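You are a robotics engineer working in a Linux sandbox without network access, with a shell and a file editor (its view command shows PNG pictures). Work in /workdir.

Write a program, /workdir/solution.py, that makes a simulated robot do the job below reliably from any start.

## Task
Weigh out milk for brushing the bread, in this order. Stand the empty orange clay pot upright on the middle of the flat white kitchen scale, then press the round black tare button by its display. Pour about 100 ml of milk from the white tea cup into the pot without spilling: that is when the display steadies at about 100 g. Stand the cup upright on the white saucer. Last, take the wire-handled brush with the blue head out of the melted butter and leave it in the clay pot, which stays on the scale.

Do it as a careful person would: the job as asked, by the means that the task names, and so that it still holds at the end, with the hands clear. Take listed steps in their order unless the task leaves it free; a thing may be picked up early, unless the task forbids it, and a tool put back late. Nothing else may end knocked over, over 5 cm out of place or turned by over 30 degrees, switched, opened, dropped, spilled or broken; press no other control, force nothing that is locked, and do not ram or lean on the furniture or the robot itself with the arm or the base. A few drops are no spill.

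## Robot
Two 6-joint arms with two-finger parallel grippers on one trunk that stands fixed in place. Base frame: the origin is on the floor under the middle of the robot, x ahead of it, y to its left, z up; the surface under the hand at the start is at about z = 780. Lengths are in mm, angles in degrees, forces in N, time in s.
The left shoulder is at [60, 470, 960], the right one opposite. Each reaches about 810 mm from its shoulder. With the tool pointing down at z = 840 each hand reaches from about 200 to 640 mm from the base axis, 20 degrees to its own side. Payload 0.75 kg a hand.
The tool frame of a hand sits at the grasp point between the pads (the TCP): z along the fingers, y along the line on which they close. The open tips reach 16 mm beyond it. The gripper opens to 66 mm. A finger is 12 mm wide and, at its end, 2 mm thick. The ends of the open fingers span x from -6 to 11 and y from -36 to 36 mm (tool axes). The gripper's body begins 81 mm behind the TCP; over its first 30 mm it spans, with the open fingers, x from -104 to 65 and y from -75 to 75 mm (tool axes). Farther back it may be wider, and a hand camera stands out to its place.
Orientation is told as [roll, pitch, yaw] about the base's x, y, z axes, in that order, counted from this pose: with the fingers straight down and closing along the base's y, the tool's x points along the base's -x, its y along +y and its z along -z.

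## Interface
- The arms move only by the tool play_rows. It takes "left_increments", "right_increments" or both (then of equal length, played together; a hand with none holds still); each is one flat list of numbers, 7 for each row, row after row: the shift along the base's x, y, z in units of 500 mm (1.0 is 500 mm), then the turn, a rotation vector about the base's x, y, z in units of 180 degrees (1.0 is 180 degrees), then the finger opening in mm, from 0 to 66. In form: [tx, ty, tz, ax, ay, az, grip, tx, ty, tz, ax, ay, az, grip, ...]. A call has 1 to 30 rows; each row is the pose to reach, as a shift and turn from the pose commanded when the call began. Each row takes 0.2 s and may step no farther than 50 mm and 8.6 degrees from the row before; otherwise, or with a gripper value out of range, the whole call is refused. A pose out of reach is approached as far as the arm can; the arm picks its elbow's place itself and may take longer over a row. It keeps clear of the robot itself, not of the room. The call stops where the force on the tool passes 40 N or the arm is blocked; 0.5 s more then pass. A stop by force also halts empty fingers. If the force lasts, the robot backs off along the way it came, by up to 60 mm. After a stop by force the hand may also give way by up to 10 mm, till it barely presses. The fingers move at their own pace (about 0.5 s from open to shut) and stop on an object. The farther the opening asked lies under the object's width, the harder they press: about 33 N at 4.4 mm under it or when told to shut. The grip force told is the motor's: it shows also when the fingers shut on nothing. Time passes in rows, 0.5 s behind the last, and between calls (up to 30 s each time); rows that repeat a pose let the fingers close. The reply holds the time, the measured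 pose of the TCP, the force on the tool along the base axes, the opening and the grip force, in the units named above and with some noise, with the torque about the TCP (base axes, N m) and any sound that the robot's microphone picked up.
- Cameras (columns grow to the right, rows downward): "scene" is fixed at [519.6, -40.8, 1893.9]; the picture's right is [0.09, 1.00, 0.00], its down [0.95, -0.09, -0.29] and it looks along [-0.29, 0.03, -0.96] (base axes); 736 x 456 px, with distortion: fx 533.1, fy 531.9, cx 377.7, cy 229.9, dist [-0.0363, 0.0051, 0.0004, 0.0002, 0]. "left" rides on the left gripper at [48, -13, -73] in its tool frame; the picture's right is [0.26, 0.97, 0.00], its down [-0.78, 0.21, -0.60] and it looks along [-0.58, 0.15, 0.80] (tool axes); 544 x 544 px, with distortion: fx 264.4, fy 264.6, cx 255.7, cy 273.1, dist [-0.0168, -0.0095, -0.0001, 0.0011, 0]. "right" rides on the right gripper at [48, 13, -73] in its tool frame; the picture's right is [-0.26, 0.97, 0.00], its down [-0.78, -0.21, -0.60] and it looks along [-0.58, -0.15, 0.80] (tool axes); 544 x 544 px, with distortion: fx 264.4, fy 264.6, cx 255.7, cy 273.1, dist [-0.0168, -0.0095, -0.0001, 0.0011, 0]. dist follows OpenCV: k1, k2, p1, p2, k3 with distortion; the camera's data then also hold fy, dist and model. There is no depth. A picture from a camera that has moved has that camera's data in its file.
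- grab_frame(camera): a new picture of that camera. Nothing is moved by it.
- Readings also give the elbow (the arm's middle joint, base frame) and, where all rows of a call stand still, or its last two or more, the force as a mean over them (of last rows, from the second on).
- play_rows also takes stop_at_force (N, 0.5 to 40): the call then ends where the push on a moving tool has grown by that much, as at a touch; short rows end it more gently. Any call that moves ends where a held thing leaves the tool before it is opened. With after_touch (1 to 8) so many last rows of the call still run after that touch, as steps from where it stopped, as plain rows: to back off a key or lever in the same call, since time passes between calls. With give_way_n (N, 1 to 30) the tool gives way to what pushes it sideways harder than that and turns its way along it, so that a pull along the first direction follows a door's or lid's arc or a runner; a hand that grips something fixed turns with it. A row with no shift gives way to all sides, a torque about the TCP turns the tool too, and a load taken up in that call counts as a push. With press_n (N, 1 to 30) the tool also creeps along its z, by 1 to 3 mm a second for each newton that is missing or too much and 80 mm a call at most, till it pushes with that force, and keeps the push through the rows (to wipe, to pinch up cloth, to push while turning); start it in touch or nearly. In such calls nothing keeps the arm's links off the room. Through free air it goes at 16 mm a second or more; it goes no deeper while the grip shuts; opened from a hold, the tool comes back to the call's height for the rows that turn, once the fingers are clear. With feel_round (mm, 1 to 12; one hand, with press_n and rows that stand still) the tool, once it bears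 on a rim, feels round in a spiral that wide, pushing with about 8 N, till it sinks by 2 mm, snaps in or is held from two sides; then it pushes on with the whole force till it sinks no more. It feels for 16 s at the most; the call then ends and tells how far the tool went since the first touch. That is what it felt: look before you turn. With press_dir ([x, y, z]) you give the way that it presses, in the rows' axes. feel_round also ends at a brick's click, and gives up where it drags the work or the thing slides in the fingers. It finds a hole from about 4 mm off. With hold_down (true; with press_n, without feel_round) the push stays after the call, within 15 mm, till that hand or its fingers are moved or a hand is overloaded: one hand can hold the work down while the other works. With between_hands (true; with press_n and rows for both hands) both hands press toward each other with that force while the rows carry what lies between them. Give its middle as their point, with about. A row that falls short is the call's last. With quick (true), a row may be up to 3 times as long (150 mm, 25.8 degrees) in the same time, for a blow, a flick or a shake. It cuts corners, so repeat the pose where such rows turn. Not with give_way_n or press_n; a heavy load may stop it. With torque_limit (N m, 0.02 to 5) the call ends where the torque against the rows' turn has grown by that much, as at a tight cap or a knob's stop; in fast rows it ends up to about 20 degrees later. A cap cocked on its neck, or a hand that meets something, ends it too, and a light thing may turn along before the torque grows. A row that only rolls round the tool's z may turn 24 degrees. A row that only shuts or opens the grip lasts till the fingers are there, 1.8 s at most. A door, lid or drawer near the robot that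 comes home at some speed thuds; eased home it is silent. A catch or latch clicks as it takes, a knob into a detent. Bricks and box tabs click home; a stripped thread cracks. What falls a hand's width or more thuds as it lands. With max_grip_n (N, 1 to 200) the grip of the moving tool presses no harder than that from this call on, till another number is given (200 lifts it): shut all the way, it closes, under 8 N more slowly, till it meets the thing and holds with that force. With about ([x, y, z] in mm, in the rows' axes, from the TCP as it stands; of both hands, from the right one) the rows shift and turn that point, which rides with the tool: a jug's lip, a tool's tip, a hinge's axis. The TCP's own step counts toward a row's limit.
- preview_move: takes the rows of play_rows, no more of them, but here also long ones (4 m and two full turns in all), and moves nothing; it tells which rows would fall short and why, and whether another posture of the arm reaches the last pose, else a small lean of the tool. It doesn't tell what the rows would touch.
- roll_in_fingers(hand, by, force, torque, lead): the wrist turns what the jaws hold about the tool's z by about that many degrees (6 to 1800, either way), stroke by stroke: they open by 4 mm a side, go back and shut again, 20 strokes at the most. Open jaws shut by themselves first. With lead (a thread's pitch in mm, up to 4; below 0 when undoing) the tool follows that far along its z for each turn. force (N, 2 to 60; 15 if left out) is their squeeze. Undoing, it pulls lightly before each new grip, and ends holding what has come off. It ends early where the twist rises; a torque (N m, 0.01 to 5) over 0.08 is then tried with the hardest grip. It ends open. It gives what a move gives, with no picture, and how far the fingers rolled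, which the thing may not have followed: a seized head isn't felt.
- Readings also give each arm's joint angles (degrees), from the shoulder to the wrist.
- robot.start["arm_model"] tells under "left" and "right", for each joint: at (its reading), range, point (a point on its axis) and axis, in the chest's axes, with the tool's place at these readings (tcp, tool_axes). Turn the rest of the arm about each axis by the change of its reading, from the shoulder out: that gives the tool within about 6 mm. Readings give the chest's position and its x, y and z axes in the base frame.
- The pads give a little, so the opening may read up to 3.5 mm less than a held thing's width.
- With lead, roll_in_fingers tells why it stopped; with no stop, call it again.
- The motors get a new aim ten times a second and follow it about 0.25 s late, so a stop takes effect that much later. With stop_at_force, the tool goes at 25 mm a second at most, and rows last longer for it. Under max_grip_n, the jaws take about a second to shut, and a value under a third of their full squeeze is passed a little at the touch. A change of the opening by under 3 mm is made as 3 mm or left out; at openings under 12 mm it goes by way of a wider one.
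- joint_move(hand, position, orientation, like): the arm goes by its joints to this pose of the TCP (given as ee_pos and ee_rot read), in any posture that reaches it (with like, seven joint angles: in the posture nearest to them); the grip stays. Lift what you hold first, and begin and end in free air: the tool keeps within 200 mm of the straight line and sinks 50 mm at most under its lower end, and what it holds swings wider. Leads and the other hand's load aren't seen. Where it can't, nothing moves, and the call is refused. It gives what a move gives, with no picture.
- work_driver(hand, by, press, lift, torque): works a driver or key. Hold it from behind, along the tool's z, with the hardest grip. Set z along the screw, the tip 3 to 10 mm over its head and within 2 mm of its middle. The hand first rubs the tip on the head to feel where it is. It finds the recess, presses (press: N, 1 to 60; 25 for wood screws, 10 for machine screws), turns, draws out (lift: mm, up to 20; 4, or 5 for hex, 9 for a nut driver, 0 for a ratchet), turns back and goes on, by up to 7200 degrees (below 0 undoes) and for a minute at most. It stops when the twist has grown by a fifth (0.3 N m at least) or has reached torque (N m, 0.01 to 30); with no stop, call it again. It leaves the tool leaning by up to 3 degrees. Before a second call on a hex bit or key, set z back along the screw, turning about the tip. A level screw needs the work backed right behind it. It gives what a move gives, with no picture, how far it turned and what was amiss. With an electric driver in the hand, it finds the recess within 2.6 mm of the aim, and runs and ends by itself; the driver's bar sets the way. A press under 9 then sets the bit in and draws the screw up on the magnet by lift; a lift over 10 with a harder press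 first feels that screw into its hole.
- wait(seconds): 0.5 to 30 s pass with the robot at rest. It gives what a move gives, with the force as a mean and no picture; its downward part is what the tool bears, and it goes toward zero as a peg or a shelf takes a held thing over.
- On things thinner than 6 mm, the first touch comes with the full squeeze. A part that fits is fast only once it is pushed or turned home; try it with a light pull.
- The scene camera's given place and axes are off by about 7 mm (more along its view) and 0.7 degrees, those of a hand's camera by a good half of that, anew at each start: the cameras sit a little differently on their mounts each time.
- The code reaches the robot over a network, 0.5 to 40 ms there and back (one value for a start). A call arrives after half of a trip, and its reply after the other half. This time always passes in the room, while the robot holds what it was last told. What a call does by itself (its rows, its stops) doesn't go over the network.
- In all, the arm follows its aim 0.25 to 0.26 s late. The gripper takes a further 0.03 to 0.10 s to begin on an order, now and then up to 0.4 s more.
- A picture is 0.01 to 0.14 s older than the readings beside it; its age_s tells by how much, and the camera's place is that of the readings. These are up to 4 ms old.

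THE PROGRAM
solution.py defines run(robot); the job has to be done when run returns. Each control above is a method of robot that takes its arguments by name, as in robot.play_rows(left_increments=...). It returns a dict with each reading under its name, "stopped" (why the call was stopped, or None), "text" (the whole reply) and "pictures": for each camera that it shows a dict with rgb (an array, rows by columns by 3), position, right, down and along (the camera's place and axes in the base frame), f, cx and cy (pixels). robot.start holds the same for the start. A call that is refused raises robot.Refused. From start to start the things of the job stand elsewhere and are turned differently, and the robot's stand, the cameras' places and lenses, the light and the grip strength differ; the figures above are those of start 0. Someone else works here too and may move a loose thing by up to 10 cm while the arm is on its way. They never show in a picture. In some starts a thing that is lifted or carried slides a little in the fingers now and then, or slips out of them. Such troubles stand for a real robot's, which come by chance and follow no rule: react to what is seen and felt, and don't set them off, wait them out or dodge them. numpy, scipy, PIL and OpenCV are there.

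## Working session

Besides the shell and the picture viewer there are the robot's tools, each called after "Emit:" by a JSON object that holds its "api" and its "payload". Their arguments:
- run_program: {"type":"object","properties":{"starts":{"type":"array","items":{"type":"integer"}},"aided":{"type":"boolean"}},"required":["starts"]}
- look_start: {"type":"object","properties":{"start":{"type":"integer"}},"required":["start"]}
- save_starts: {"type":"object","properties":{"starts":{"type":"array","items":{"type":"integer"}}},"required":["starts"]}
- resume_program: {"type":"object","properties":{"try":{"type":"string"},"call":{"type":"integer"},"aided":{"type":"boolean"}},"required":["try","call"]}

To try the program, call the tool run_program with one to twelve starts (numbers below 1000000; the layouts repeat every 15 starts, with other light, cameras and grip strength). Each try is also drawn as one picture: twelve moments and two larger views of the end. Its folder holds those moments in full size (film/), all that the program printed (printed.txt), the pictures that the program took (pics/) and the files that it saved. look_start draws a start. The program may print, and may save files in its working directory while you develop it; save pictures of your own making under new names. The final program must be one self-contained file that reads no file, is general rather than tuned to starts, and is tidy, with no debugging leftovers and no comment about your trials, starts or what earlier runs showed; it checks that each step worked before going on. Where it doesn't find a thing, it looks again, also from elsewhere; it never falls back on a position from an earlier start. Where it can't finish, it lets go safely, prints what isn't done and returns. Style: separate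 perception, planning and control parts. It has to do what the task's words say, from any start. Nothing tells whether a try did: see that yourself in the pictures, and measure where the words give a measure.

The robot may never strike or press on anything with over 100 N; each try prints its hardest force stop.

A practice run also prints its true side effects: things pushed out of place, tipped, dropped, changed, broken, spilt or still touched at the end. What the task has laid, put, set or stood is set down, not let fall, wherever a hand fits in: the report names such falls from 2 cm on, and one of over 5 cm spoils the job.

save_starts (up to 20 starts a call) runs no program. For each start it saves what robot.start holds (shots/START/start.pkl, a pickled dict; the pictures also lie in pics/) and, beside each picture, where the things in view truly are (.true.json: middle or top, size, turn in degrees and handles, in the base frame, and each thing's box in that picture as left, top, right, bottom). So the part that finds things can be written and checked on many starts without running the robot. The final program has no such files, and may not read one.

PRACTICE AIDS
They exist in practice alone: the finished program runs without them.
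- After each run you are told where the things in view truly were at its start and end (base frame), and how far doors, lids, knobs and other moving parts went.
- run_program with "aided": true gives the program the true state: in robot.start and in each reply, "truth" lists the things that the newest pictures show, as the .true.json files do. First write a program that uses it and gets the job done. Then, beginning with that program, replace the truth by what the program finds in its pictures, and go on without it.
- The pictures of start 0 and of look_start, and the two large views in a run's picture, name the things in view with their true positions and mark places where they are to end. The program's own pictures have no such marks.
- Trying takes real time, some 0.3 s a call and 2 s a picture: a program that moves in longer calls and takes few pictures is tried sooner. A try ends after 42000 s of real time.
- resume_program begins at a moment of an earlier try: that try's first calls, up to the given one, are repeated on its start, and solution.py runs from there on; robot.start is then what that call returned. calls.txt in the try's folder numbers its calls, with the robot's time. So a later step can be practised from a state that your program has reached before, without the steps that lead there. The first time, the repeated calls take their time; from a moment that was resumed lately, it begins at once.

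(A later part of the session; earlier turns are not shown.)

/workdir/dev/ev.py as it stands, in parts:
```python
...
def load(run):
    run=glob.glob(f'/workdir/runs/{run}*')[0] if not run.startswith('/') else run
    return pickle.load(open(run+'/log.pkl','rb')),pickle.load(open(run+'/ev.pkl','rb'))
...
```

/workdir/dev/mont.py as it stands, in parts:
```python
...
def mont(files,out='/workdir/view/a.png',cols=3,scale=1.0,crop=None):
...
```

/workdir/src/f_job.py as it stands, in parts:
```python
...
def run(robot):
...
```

Emit:
{"api": "run_program", "payload": {"starts": [200,201,202,203,204,205,206,207,208,209,210,211]}}

```text
start 200: the program ran to its end; ended at 277 s after 170 calls; force stops 0; side effects: none; picture: runs/047_start200/film.png
truly, at the start (base frame, mm): clay pot middle [301.0, 193.0, 812.0], turned -90.0 degrees; kitchen scale pan top [360.0, 18.0, 798.0], turned 0.0 degrees; kitchen scale tare button middle [415.0, -86.0, 799.0], slid to -0.0 (shut 0.0, open 2.0); tea cup middle [394.0, -197.0, 823.0], turned -5.0 degrees; saucer top [264.0, -372.0, 784.0], turned 8.0 degrees; basting brush middle [509.0, 250.0, 831.0], turned 44.0 degrees; kitchen scale middle [360.0, 0.0, 789.0], turned 0.0 degrees; melted butter bowl middle [480.0, 220.0, 802.0], turned -90.0 degrees; bell pepper strip middle [512.0, 75.0, 808.0], turned 56.0 degrees; bell pepper strip middle [504.0, 58.0, 811.0], turned 83.0 degrees; bell pepper strip middle [511.0, 63.0, 803.0], turned -111.0 degrees; bell pepper strip middle [513.0, 36.0, 805.0], turned -47.0 degrees; bell pepper strip middle [518.0, 57.0, 805.0], turned 66.0 degrees; bell pepper strip middle [532.0, 62.0, 809.0], turned -106.0 degrees; bell pepper strip middle [539.0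, 75.0, 804.0], turned -176.0 degrees; bell pepper strip middle [521.0, 46.0, 800.0], turned 109.0 degrees
truly, at the end (base frame, mm): clay pot middle [358.0, 9.0, 830.0], turned -89.0 degrees; kitchen scale pan top [360.0, 18.0, 798.0], turned 0.0 degrees; kitchen scale tare button middle [415.0, -86.0, 799.0], slid to -0.0 (shut 0.0, open 2.0); tea cup middle [279.0, -366.0, 827.0], turned 9.0 degrees; saucer top [264.0, -372.0, 784.0], turned 8.0 degrees; basting brush middle [376.0, 43.0, 851.0], turned 60.0 degrees; saucer middle [264.0, -372.0, 788.0], turned 8.0 degrees
truly, parts that move: kitchen scale tare button slides from 0 (shut) to 2 (open) mm: -0 at the start, -0 to 2 on the way, -0 at the end
The display steadied at 105 g.

start 201: the program ran to its end; ended at 289 s after 179 calls; force stops 0; side effects: none; picture: runs/047_start201/film.png
truly, at the start (base frame, mm): clay pot middle [307.0, 181.0, 812.0], turned 65.0 degrees; kitchen scale pan top [360.0, -32.0, 798.0], turned 0.0 degrees; kitchen scale tare button middle [415.0, -136.0, 799.0], slid to -0.0 (shut 0.0, open 2.0); tea cup middle [250.0, -236.0, 823.0], turned -13.0 degrees; saucer top [405.0, -383.0, 784.0], turned 1.0 degrees; basting brush middle [509.0, 200.0, 831.0], turned 44.0 degrees; kitchen scale middle [360.0, -50.0, 789.0], turned 0.0 degrees; bell pepper strip middle [504.0, 8.0, 811.0], turned 83.0 degrees; melted butter bowl middle [480.0, 170.0, 802.0], turned -90.0 degrees; bell pepper strip middle [513.0, -14.0, 805.0], turned -47.0 degrees; bell pepper strip middle [511.0, 13.0, 803.0], turned -111.0 degrees; bell pepper strip middle [512.0, 25.0, 808.0], turned 56.0 degrees; bell pepper strip middle [518.0, 7.0, 805.0], turned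 66.0 degrees; bell pepper strip middle [521.0, -4.0, 800.0], turned 109.0 degrees; bell pepper strip middle [532.0, 12.0, 809.0], turned -106.0 degrees; bell pepper strip middle [536.0, -8.0, 801.0], turned 20.0 degrees
truly, at the end (base frame, mm): clay pot middle [360.0, -36.0, 830.0], turned 68.0 degrees; kitchen scale pan top [360.0, -32.0, 798.0], turned 0.0 degrees; kitchen scale tare button middle [415.0, -136.0, 799.0], slid to -0.0 (shut 0.0, open 2.0); tea cup middle [424.0, -379.0, 827.0], turned 18.0 degrees; saucer top [405.0, -383.0, 784.0], turned 1.0 degrees; basting brush middle [397.0, -14.0, 854.0], turned 28.0 degrees; saucer middle [405.0, -383.0, 788.0], turned 1.0 degrees; bread slice middle [626.0, -426.0, 813.0]
truly, parts that move: kitchen scale tare button slides from 0 (shut) to 2 (open) mm: -0 at the start, -0 to 2 on the way, -0 at the end
The display steadied at 100 g.

start 202: the program ran to its end; ended at 281 s after 171 calls; force stops 0; side effects: none; picture: runs/047_start202/film.png
truly, at the start (base frame, mm): clay pot middle [276.0, 179.0, 812.0], turned -151.0 degrees; kitchen scale pan top [360.0, -32.0, 798.0], turned 0.0 degrees; kitchen scale tare button middle [415.0, -136.0, 799.0], slid to -0.0 (shut 0.0, open 2.0); tea cup middle [307.0, -257.0, 823.0], turned 13.0 degrees; saucer top [380.0, -444.0, 784.0], turned -136.0 degrees; basting brush middle [509.0, 200.0, 831.0], turned 44.0 degrees; kitchen scale middle [360.0, -50.0, 789.0], turned 0.0 degrees; bell pepper strip middle [504.0, 8.0, 811.0], turned 83.0 degrees; bell pepper strip middle [513.0, -14.0, 805.0], turned -47.0 degrees; bell pepper strip middle [518.0, 7.0, 805.0], turned 66.0 degrees; bell pepper strip middle [521.0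, -4.0, 800.0], turned 109.0 degrees; bell pepper strip middle [512.0, 25.0, 808.0], turned 56.0 degrees; parsley sprig middle [548.0, -90.0, 794.0], turned -103.0 degrees; bell pepper strip middle [532.0, 12.0, 809.0], turned -106.0 degrees; parsley sprig middle [555.0, -107.0, 796.0], turned -53.0 degrees; bell pepper strip middle [536.0, -8.0, 801.0], turned 20.0 degrees
truly, at the end (base frame, mm): clay pot middle [359.0, -41.0, 830.0], turned -151.0 degrees; kitchen scale pan top [360.0, -32.0, 798.0], turned 0.0 degrees; kitchen scale tare button middle [415.0, -136.0, 799.0], slid to -0.0 (shut 0.0, open 2.0); tea cup middle [395.0, -439.0, 827.0], turned 29.0 degrees; saucer top [380.0, -444.0, 784.0], turned -136.0 degrees; basting brush middle [395.0, -21.0, 852.0], turned 28.0 degrees; saucer middle [380.0, -444.0, 788.0], turned -136.0 degrees
truly, parts that move: kitchen scale tare button slides from 0 (shut) to 2 (open) mm: -0 at the start, -0 to 2 on the way, -0 at the end
The display steadied at 97 g.

start 203: the program ran to its end; ended at 306 s after 185 calls; force stops 0; side effects: none; picture: runs/047_start203/film.png
truly, at the start (base frame, mm): clay pot middle [346.0, 249.0, 812.0], turned -59.0 degrees; kitchen scale pan top [410.0, 18.0, 798.0], turned 0.0 degrees; kitchen scale tare button middle [465.0, -86.0, 799.0], slid to -0.0 (shut 0.0, open 2.0); tea cup middle [384.0, -179.0, 823.0], turned 170.0 degrees; saucer top [408.0, -448.0, 784.0], turned -58.0 degrees; basting brush middle [559.0, 250.0, 831.0], turned 44.0 degrees; kitchen scale middle [410.0, 0.0, 789.0], turned 0.0 degrees; bell pepper strip middle [554.0, 58.0, 811.0], turned 83.0 degrees; bell pepper strip middle [563.0, 36.0, 805.0], turned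 -47.0 degrees; bell pepper strip middle [561.0, 63.0, 803.0], turned -111.0 degrees; bell pepper strip middle [562.0, 75.0, 808.0], turned 56.0 degrees; melted butter bowl middle [530.0, 220.0, 802.0], turned -90.0 degrees; bell pepper strip middle [568.0, 57.0, 805.0], turned 66.0 degrees; bell pepper strip middle [571.0, 46.0, 800.0], turned 109.0 degrees; bell pepper strip middle [582.0, 62.0, 809.0], turned -106.0 degrees; bell pepper strip middle [586.0, 42.0, 801.0], turned 20.0 degrees
truly, at the end (base frame, mm): clay pot middle [415.0, 13.0, 830.0], turned -61.0 degrees; kitchen scale pan top [410.0, 18.0, 798.0], turned 0.0 degrees; kitchen scale tare button middle [465.0, -86.0, 799.0], slid to -0.0 (shut 0.0, open 2.0); tea cup middle [422.0, -447.0, 827.0], turned 27.0 degrees; saucer top [408.0, -448.0, 784.0], turned -58.0 degrees; basting brush middle [455.0, 7.0, 852.0], turned -16.0 degrees; saucer middle [408.0, -448.0, 788.0], turned -58.0 degrees
truly, parts that move: kitchen scale tare button slides from 0 (shut) to 2 (open) mm: -0 at the start, -0 to 2 on the way, -0 at the end
The display steadied at 102 g.

start 204: the program ran to its end; ended at 293 s after 180 calls; force stops 0; side effects: none; picture: runs/047_start204/film.png
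truly, at the start (base frame, mm): clay pot middle [343.0, 259.0, 812.0], turned -110.0 degrees; kitchen scale pan top [410.0, -32.0, 798.0], turned 0.0 degrees; kitchen scale tare button middle [465.0, -136.0, 799.0], slid to -0.0 (shut 0.0, open 2.0); tea cup middle [371.0, -226.0, 823.0], turned -12.0 degrees; saucer top [348.0, -450.0, 784.0], turned -138.0 degrees; basting brush middle [559.0, 200.0, 831.0], turned 44.0 degrees; kitchen scale middle [410.0, -50.0, 789.0], turned 0.0 degrees; melted butter bowl middle [530.0, 170.0, 802.0], turned -90.0 degrees; bell pepper strip middle [554.0, 8.0, 811.0], turned 83.0 degrees; bell pepper strip middle [563.0, -14.0, 805.0], turned -47.0 degrees; bell pepper strip middle [561.0, 13.0, 803.0], turned -111.0 degrees; bell pepper strip middle [562.0, 25.0, 808.0], turned 56.0 degrees; bell pepper strip middle [568.0, 7.0, 805.0], turned 66.0 degrees; bell pepper strip middle [571.0, -4.0, 800.0], turned 109.0 degrees; parsley sprig middle [598.0, -90.0, 794.0], turned -103.0 degrees; parsley sprig middle [605.0, -107.0, 796.0], turned -53.0 degrees
truly, at the end (base frame, mm): clay pot middle [412.0, -37.0, 830.0], turned -121.0 degrees; kitchen scale pan top [410.0, -32.0, 798.0], turned 0.0 degrees; kitchen scale tare button middle [465.0, -136.0, 799.0], slid to -0.0 (shut 0.0, open 2.0); tea cup middle [365.0, -450.0, 827.0], turned 10.0 degrees; saucer top [348.0, -450.0, 784.0], turned -138.0 degrees; basting brush middle [444.0, -57.0, 851.0], turned -34.0 degrees; saucer middle [348.0, -450.0, 788.0], turned -138.0 degrees
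truly, parts that move: kitchen scale tare button slides from 0 (shut) to 2 (open) mm: -0 at the start, -0 to 2 on the way, -0 at the end
The display steadied at 101 g.

start 205: the program ran to its end; ended at 345 s after 211 calls; force stops 0; side effects: none; picture: runs/047_start205/film.png
truly, at the start (base frame, mm): clay pot middle [262.0, 251.0, 812.0], turned 54.0 degrees; kitchen scale pan top [360.0, 18.0, 798.0], turned 0.0 degrees; kitchen scale tare button middle [415.0, -86.0, 799.0], slid to -0.0 (shut 0.0, open 2.0); tea cup middle [372.0, -198.0, 823.0], turned -76.0 degrees; saucer top [309.0, -394.0, 784.0], turned -84.0 degrees; basting brush middle [509.0, 250.0, 831.0], turned 44.0 degrees; melted butter bowl middle [480.0, 220.0, 802.0], turned -90.0 degrees; kitchen scale middle [360.0, 0.0, 789.0], turned 0.0 degrees; bell pepper strip middle [512.0, 75.0, 808.0], turned 56.0 degrees; bell pepper strip middle [504.0, 58.0, 811.0], turned 83.0 degrees; bell pepper strip middle [532.0, 62.0, 809.0], turned -106.0 degrees; bell pepper strip middle [518.0, 57.0, 805.0], turned 66.0 degrees; grated cheese bowl middle [632.0, 230.0, 807.0], turned -90.0 degrees; bell pepper strip middle [513.0, 36.0, 805.0], turned -47.0 degrees; bell pepper strip middle [521.0, 46.0, 800.0], turned 109.0 degrees; bell pepper strip middle [537.0, 51.0, 804.0], turned -173.0 degrees
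truly, at the end (base frame, mm): clay pot middle [362.0, 18.0, 830.0], turned 57.0 degrees; kitchen scale pan top [360.0, 18.0, 798.0], turned 0.0 degrees; kitchen scale tare button middle [415.0, -86.0, 799.0], slid to -0.0 (shut 0.0, open 2.0); tea cup middle [330.0, -390.0, 827.0], turned 17.0 degrees; saucer top [309.0, -394.0, 784.0], turned -84.0 degrees; basting brush middle [375.0, 55.0, 851.0], turned 69.0 degrees; saucer middle [309.0, -394.0, 788.0], turned -84.0 degrees
truly, parts that move: kitchen scale tare button slides from 0 (shut) to 2 (open) mm: -0 at the start, -0 to 2 on the way, -0 at the end
Trying again: the pot slid far in the fingers.
The display steadied at 99 g.

start 206: the program ran to its end; ended at 294 s after 178 calls; force stops 0; side effects: none; picture: runs/047_start206/film.png
truly, at the start (base frame, mm): clay pot middle [340.0, 267.0, 812.0], turned 155.0 degrees; kitchen scale pan top [360.0, -32.0, 798.0], turned 0.0 degrees; kitchen scale tare button middle [415.0, -136.0, 799.0], slid to -0.0 (shut 0.0, open 2.0); tea cup middle [396.0, -247.0, 823.0], turned -13.0 degrees; saucer top [360.0, -489.0, 784.0], turned -80.0 degrees; basting brush middle [509.0, 200.0, 831.0], turned 44.0 degrees; kitchen scale middle [360.0, -50.0, 789.0], turned 0.0 degrees; bell pepper strip middle [504.0, 8.0, 811.0], turned 83.0 degrees; bell pepper strip middle [513.0, -14.0, 805.0], turned -47.0 degrees; bell pepper strip middle [511.0, 13.0, 803.0], turned -111.0 degrees; bell pepper strip middle [518.0, 7.0, 805.0], turned 66.0 degrees; bell pepper strip middle [512.0, 25.0, 808.0], turned 56.0 degrees; bell pepper strip middle [521.0, -4.0, 800.0], turned 109.0 degrees; bell pepper strip middle [532.0, 12.0,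 809.0], turned -106.0 degrees; bell pepper strip middle [536.0, -8.0, 801.0], turned 20.0 degrees; parsley sprig middle [548.0, -90.0, 794.0], turned -103.0 degrees
truly, at the end (base frame, mm): clay pot middle [367.0, -37.0, 830.0], turned 158.0 degrees; kitchen scale pan top [360.0, -32.0, 798.0], turned 0.0 degrees; kitchen scale tare button middle [415.0, -136.0, 799.0], slid to -0.0 (shut 0.0, open 2.0); tea cup middle [375.0, -480.0, 827.0], turned 27.0 degrees; basting brush middle [375.0, 2.0, 852.0], turned 77.0 degrees; saucer middle [360.0, -489.0, 788.0], turned -80.0 degrees
truly, parts that move: kitchen scale tare button slides from 0 (shut) to 2 (open) mm: -0 at the start, -0 to 2 on the way, -0 at the end
The display steadied at 98 g.

start 207: the program ran to its end; ended at 298 s after 182 calls; force stops 0; side effects: none; picture: runs/047_start207/film.png
truly, at the start (base frame, mm): clay pot middle [276.0, 223.0, 812.0], turned 47.0 degrees; kitchen scale pan top [360.0, -32.0, 798.0], turned 0.0 degrees; kitchen scale tare button middle [415.0, -136.0, 799.0], slid to -0.0 (shut 0.0, open 2.0); tea cup middle [274.0, -255.0, 823.0], turned -119.0 degrees; saucer top [353.0, -517.0, 784.0], turned -46.0 degrees; basting brush middle [509.0, 200.0, 831.0], turned 44.0 degrees; kitchen scale middle [360.0, -50.0, 789.0], turned 0.0 degrees; bell pepper strip middle [504.0, 8.0, 811.0], turned 83.0 degrees; bell pepper strip middle [513.0, -14.0, 805.0], turned -47.0 degrees; melted butter bowl middle [480.0, 170.0, 802.0], turned -90.0 degrees; bell pepper strip middle [511.0, 13.0, 803.0], turned -111.0 degrees; bell pepper strip middle [518.0, 7.0, 805.0], turned 66.0 degrees; bell pepper strip middle [512.0, 25.0, 808.0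], turned 56.0 degrees; bell pepper strip middle [521.0, -4.0, 800.0], turned 109.0 degrees; bell pepper strip middle [532.0, 12.0, 809.0], turned -106.0 degrees; parsley sprig middle [548.0, -90.0, 794.0], turned -103.0 degrees
truly, at the end (base frame, mm): clay pot middle [360.0, -38.0, 830.0], turned 53.0 degrees; kitchen scale pan top [360.0, -32.0, 798.0], turned 0.0 degrees; kitchen scale tare button middle [415.0, -136.0, 799.0], slid to -0.0 (shut 0.0, open 2.0); tea cup middle [365.0, -507.0, 827.0], turned 51.0 degrees; saucer top [353.0, -517.0, 784.0], turned -46.0 degrees; basting brush middle [374.0, -2.0, 851.0], turned 67.0 degrees; saucer middle [353.0, -517.0, 788.0], turned -46.0 degrees; bread slice middle [626.0, -426.0, 813.0]
truly, parts that move: kitchen scale tare button slides from 0 (shut) to 2 (open) mm: -0 at the start, -0 to 2 on the way, -0 at the end
The display steadied at 102 g.

start 208: the program ran to its end; ended at 312 s after 187 calls; force stops 0; side effects: none; picture: runs/047_start208/film.png
truly, at the start (base frame, mm): clay pot middle [302.0, 316.0, 812.0], turned -29.0 degrees; kitchen scale pan top [360.0, 68.0, 798.0], turned 0.0 degrees; kitchen scale tare button middle [415.0, -36.0, 799.0], slid to -0.0 (shut 0.0, open 2.0); tea cup middle [338.0, -147.0, 823.0], turned -89.0 degrees; saucer top [294.0, -381.0, 784.0], turned 44.0 degrees; basting brush middle [510.0, 300.0, 831.0], turned 44.0 degrees; kitchen scale middle [360.0, 50.0, 789.0], turned 0.0 degrees; melted butter bowl middle [480.0, 270.0, 802.0], turned -90.0 degrees; bell pepper strip middle [513.0, 86.0, 805.0], turned -47.0 degrees; bell pepper strip middle [518.0, 107.0, 805.0], turned 66.0 degrees; bell pepper strip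 middle [521.0, 96.0, 800.0], turned 109.0 degrees; bell pepper strip middle [532.0, 112.0, 809.0], turned -106.0 degrees; bell pepper strip middle [536.0, 92.0, 801.0], turned 20.0 degrees; bell pepper strip middle [537.0, 101.0, 804.0], turned -173.0 degrees; parsley sprig middle [555.0, -7.0, 796.0], turned -53.0 degrees; bell pepper strip middle [547.0, 80.0, 802.0], turned 28.0 degrees
truly, at the end (base frame, mm): clay pot middle [360.0, 65.0, 830.0], turned -25.0 degrees; kitchen scale pan top [360.0, 68.0, 798.0], turned 0.0 degrees; kitchen scale tare button middle [415.0, -36.0, 799.0], slid to -0.0 (shut 0.0, open 2.0); tea cup middle [313.0, -382.0, 827.0], turned -6.0 degrees; saucer top [294.0, -381.0, 784.0], turned 44.0 degrees; basting brush middle [385.0, 95.0, 851.0], turned 49.0 degrees; saucer middle [294.0, -381.0, 788.0], turned 44.0 degrees; melted butter bowl middle [480.0, 270.0, 802.0], turned -90.0 degrees
truly, parts that move: kitchen scale tare button slides from 0 (shut) to 2 (open) mm: -0 at the start, -0 to 2 on the way, -0 at the end
The display steadied at 96 g.

start 209: the program ran to its end; ended at 270 s after 167 calls; force stops 0; side effects: none; picture: runs/047_start209/film.png
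truly, at the start (base frame, mm): clay pot middle [274.0, 259.0, 812.0], turned 119.0 degrees; kitchen scale pan top [360.0, 68.0, 798.0], turned 0.0 degrees; kitchen scale tare button middle [415.0, -36.0, 799.0], slid to -0.0 (shut 0.0, open 2.0); tea cup middle [355.0, -136.0, 823.0], turned 91.0 degrees; saucer top [341.0, -367.0, 784.0], turned 22.0 degrees; basting brush middle [510.0, 300.0, 831.0], turned 44.0 degrees; kitchen scale middle [360.0, 50.0, 789.0], turned 0.0 degrees; melted butter bowl middle [480.0, 270.0, 802.0], turned -90.0 degrees; bell pepper strip middle [504.0, 108.0, 811.0], turned 83.0 degrees; bell pepper strip middle [513.0, 86.0, 805.0], turned -47.0 degrees; bell pepper strip middle [512.0, 125.0, 808.0], turned 56.0 degrees; bell pepper strip middle [518.0, 107.0, 805.0], turned 66.0 degrees; bell pepper strip middle [521.0, 96.0, 800.0], turned 109.0 degrees; parsley sprig middle [548.0, 10.0, 794.0], turned -103.0 degrees; parsley sprig middle [555.0, -7.0, 796.0], turned -53.0 degrees; bell pepper strip middle [532.0, 112.0, 809.0], turned -106.0 degrees
truly, at the end (base frame, mm): clay pot middle [364.0, 61.0, 830.0], turned 115.0 degrees; kitchen scale pan top [360.0, 68.0, 798.0], turned 0.0 degrees; kitchen scale tare button middle [415.0, -36.0, 799.0], slid to -0.0 (shut 0.0, open 2.0); tea cup middle [359.0, -363.0, 827.0], turned 23.0 degrees; saucer top [341.0, -367.0, 784.0], turned 22.0 degrees; basting brush middle [393.0, 87.0, 851.0], turned 42.0 degrees; saucer middle [341.0, -367.0, 788.0], turned 22.0 degrees; melted butter bowl middle [480.0, 270.0, 802.0], turned -90.0 degrees
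truly, parts that move: kitchen scale tare button slides from 0 (shut) to 2 (open) mm: -0 at the start, -0 to 2 on the way, -0 at the end
The display steadied at 99 g.

start 210: the program ran to its end; ended at 301 s after 181 calls; force stops 0; side effects: none; picture: runs/047_start210/film.png
truly, at the start (base frame, mm): clay pot middle [272.0, 298.0, 812.0], turned -71.0 degrees; kitchen scale pan top [360.0, 18.0, 798.0], turned 0.0 degrees; kitchen scale tare button middle [415.0, -86.0, 799.0], slid to -0.0 (shut 0.0, open 2.0); tea cup middle [322.0, -221.0, 823.0], turned -83.0 degrees; saucer top [377.0, -440.0, 784.0], turned 20.0 degrees; basting brush middle [509.0, 250.0, 831.0], turned 44.0 degrees; kitchen scale middle [360.0, 0.0, 789.0], turned 0.0 degrees; bell pepper strip middle [504.0, 58.0, 811.0], turned 83.0 degrees; bell pepper strip middle [513.0, 36.0, 805.0], turned -47.0 degrees; bell pepper strip middle [511.0, 63.0, 803.0], turned -111.0 degrees; bell pepper strip middle [512.0, 75.0, 808.0], turned 56.0 degrees; bell pepper strip middle [518.0, 57.0, 805.0], turned 66.0 degrees; bell pepper strip middle [521.0, 46.0, 800.0], turned 109.0 degrees; bell pepper strip middle [532.0, 62.0, 809.0], turned -106.0 degrees; bell pepper strip middle [536.0, 42.0, 801.0], turned 20.0 degrees; parsley sprig middle [548.0, -40.0, 794.0], turned -103.0 degrees
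truly, at the end (base frame, mm): clay pot middle [360.0, 14.0, 830.0], turned -71.0 degrees; kitchen scale pan top [360.0, 18.0, 798.0], turned 0.0 degrees; kitchen scale tare button middle [415.0, -86.0, 799.0], slid to -0.0 (shut 0.0, open 2.0); tea cup middle [400.0, -437.0, 827.0], turned 6.0 degrees; saucer top [377.0, -440.0, 784.0], turned 20.0 degrees; basting brush middle [369.0, 53.0, 852.0], turned 77.0 degrees; saucer middle [377.0, -440.0, 788.0], turned 20.0 degrees
truly, parts that move: kitchen scale tare button slides from 0 (shut) to 2 (open) mm: -0 at the start, -0 to 2 on the way, -0 at the end
The display steadied at 98 g.

start 211: the program ran to its end; ended at 294 s after 178 calls; force stops 0; side effects: none; picture: runs/047_start211/film.png
truly, at the start (base frame, mm): clay pot middle [261.0, 225.0, 812.0], turned -33.0 degrees; kitchen scale pan top [360.0, 18.0, 798.0], turned 0.0 degrees; kitchen scale tare button middle [415.0, -86.0, 799.0], slid to -0.0 (shut 0.0, open 2.0); tea cup middle [385.0, -204.0, 823.0], turned -106.0 degrees; saucer top [268.0, -375.0, 784.0], turned 179.0 degrees; basting brush middle [509.0, 250.0, 831.0], turned 44.0 degrees; melted butter bowl middle [480.0, 220.0, 802.0], turned -90.0 degrees; kitchen scale middle [360.0, 0.0, 789.0], turned 0.0 degrees; bell pepper strip middle [513.0, 36.0, 805.0], turned -47.0 degrees; bell pepper strip middle [504.0, 58.0, 811.0], turned 83.0 degrees; grated cheese bowl middle [632.0, 230.0, 807.0], turned -90.0 degrees; parsley sprig middle [548.0, -40.0, 794.0], turned -103.0 degrees; parsley sprig middle [555.0, -57.0, 796.0], turned -53.0 degrees; bell pepper strip middle [521.0, 46.0, 800.0], turned 109.0 degrees; parsley sprig middle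 [567.0, -49.0, 802.0], turned -27.0 degrees; bell pepper strip middle [518.0, 57.0, 805.0], turned 66.0 degrees
truly, at the end (base frame, mm): clay pot middle [363.0, 9.0, 830.0], turned -35.0 degrees; kitchen scale pan top [360.0, 18.0, 798.0], turned 0.0 degrees; kitchen scale tare button middle [415.0, -86.0, 799.0], slid to -0.0 (shut 0.0, open 2.0); tea cup middle [286.0, -388.0, 827.0], turned -16.0 degrees; saucer top [268.0, -375.0, 784.0], turned 179.0 degrees; basting brush middle [376.0, 44.0, 851.0], turned 71.0 degrees; saucer middle [268.0, -375.0, 788.0], turned 179.0 degrees
truly, parts that move: kitchen scale tare button slides from 0 (shut) to 2 (open) mm: -0 at the start, -0 to 2 on the way, -0 at the end
The display steadied at 100 g.
```

```bash
cd /workdir && md5sum solution.py runs/047_start200/solution.py && ls runs/047_start200/pics | grep png | tr '\n' ' ' && cat runs/047_start200/pics/$(ls runs/047_start200/pics | grep left.json | tail -1) | head -c 700; echo; cat dev/mont.py; python -c "
from PIL import Image
import glob
print([(f,Image.open(f).size) for f in sorted(glob.glob('/workdir/runs/047_start200/film/*'))[-2:]])"
```

```text
8596dade51a5955b5869bbf567903516  solution.py
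8596dade51a5955b5869bbf567903516  runs/047_start200/solution.py
000_left.png 000_right.png 000_scene.png 004_scene.png 007_right.png 010_right.png 016_left.png 019_left.png 023_left.png 027_left.png 029_left.png 033_left.png 035_left.png 037_left.png 040_left.png 042_left.png 046_left.png 057_right.png 059_right.png 061_right.png 076_right.png 078_right.png 081_right.png 084_right.png 087_right.png 090_right.png 092_right.png 095_right.png 097_right.png 100_right.png 102_right.png 104_right.png 108_left.png 109_left.png 111_left.png 112_right.png 115_left.png 117_left.png 119_left.png 121_left.png 124_right.png 126_right.png 128_right.png 131_right.png 132_right.png 134_right.png 135_right.png 137_right.png 138_right.png 141_right.png 150_right.png 151_right.png 154_left.png 155_left.png 157_left.png 158_left.png 162_left.png 164_left.png 171_left.png 173_left.png 175_left.png 177_left.png 180_left.png 182_left.png 183_left.png 185_left.png 192_left.png 198_left.png 199_left.png {"position": [290.2, 85.0, 1115.8], "right": [0.4679, 0.8745, -0.1284], "down": [0.6468, -0.2397, 0.7241], "along": [0.6023, -0.4218, -0.6777], "f": 264.4, "cx": 255.7, "cy": 273.1, "fy": 264.6, "dist": [-0.0168, -0.0095, -0.0001, 0.0011, 0], "model": "radial", "age_s": 0.127}
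import sys,cv2,numpy as np,glob,os
def mont(files,out='/workdir/view/a.png',cols=3,scale=1.0,crop=None):
    ims=[]
    for f in files:
        i=cv2.imread(f) if isinstance(f,str) else f
        if crop: i=i[crop[1]:crop[3],crop[0]:crop[2]]
        if scale!=1: i=cv2.resize(i,None,fx=scale,fy=scale,interpolation=cv2.INTER_AREA if scale<1 else cv2.INTER_CUBIC)
        i=i.copy()
        if isinstance(f,str): cv2.putText(i,os.path.basename(f)[:-4],(5,18),0,.6,(0,0,255),2)
        ims.append(i)
    H=max(i.shape[0] for i in ims);W=max(i.shape[1] for i in ims)
    rows=(len(ims)+cols-1)//cols
    o=np.zeros((H*rows,W*cols,3),np.uint8)
    for k,i in enumerate(ims): o[k//cols*H:k//cols*H+i.shape[0],k%cols*W:k%cols*W+i.shape[1]]=i
    cv2.imwrite(out,o)
if __name__=='__main__':
    d=sys.argv[1]; out=sys.argv[2]; cols=int(sys.argv[3]); sc=float(sys.argv[4])
    fs=[]
    for a in sys.argv[5:]: fs+=sorted(glob.glob(f'{d}/pics/{a}*.png'))
    mont(fs,'/workdir/view/'+out+'.png',cols,sc)
[('/workdir/runs/047_start200/film/10_246s.png', (640, 400)), ('/workdir/runs/047_start200/film/11_277s.png', (640, 400))]
```

```bash
cd /workdir/dev && cat > sheet.py <<'E'
# per clean run: display after tare, display after pour, cup on saucer, brush in pot
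import sys,glob,json,cv2,numpy as np
from mont import mont
def cells(run):
    P=[(f,f.split('_')[-1][:-5],json.load(open(f))) for f in sorted(glob.glob(run+'/pics/*.json')) if 'true' not in f]
    im=lambda f:cv2.imread(f[:-5]+'.png')
    left=[p for p in P if p[1]=='left']; right=[p for p in P if p[1]=='right']
    same=[b for a,b in zip(left,left[1:]) if np.abs(np.array(a[2]['position'])-b[2]['position']).max()<1 and b[2]['position'][2]<1000 and int(a[0].split('/')[-1][:3])+1<int(b[0].split('/')[-1][:3])]
    out=[im(same[0][0]),im(same[-1][0]),im(right[-1][0]),im(left[-1][0])] if same else [im(right[-1][0]),im(left[-1][0])]
    out=[cv2.resize(o[y:y+s,x:x+s],(210,210),interpolation=cv2.INTER_AREA) for o,(x,y,s) in zip(out,[(130,90,260),(130,90,260),(110,40,280),(110,40,280)])]
    cv2.putText(out[0],run.split('start')[-1],(4,18),0,.6,(0,0,255),2)
    return out
runs=[r for pat in sys.argv[1:] for r in sorted(glob.glob('/workdir/runs/'+pat))]
mont([c for r in runs for c in cells(r)],cols=8)
E
python sheet.py '047*'
```

```text
(no output)
```

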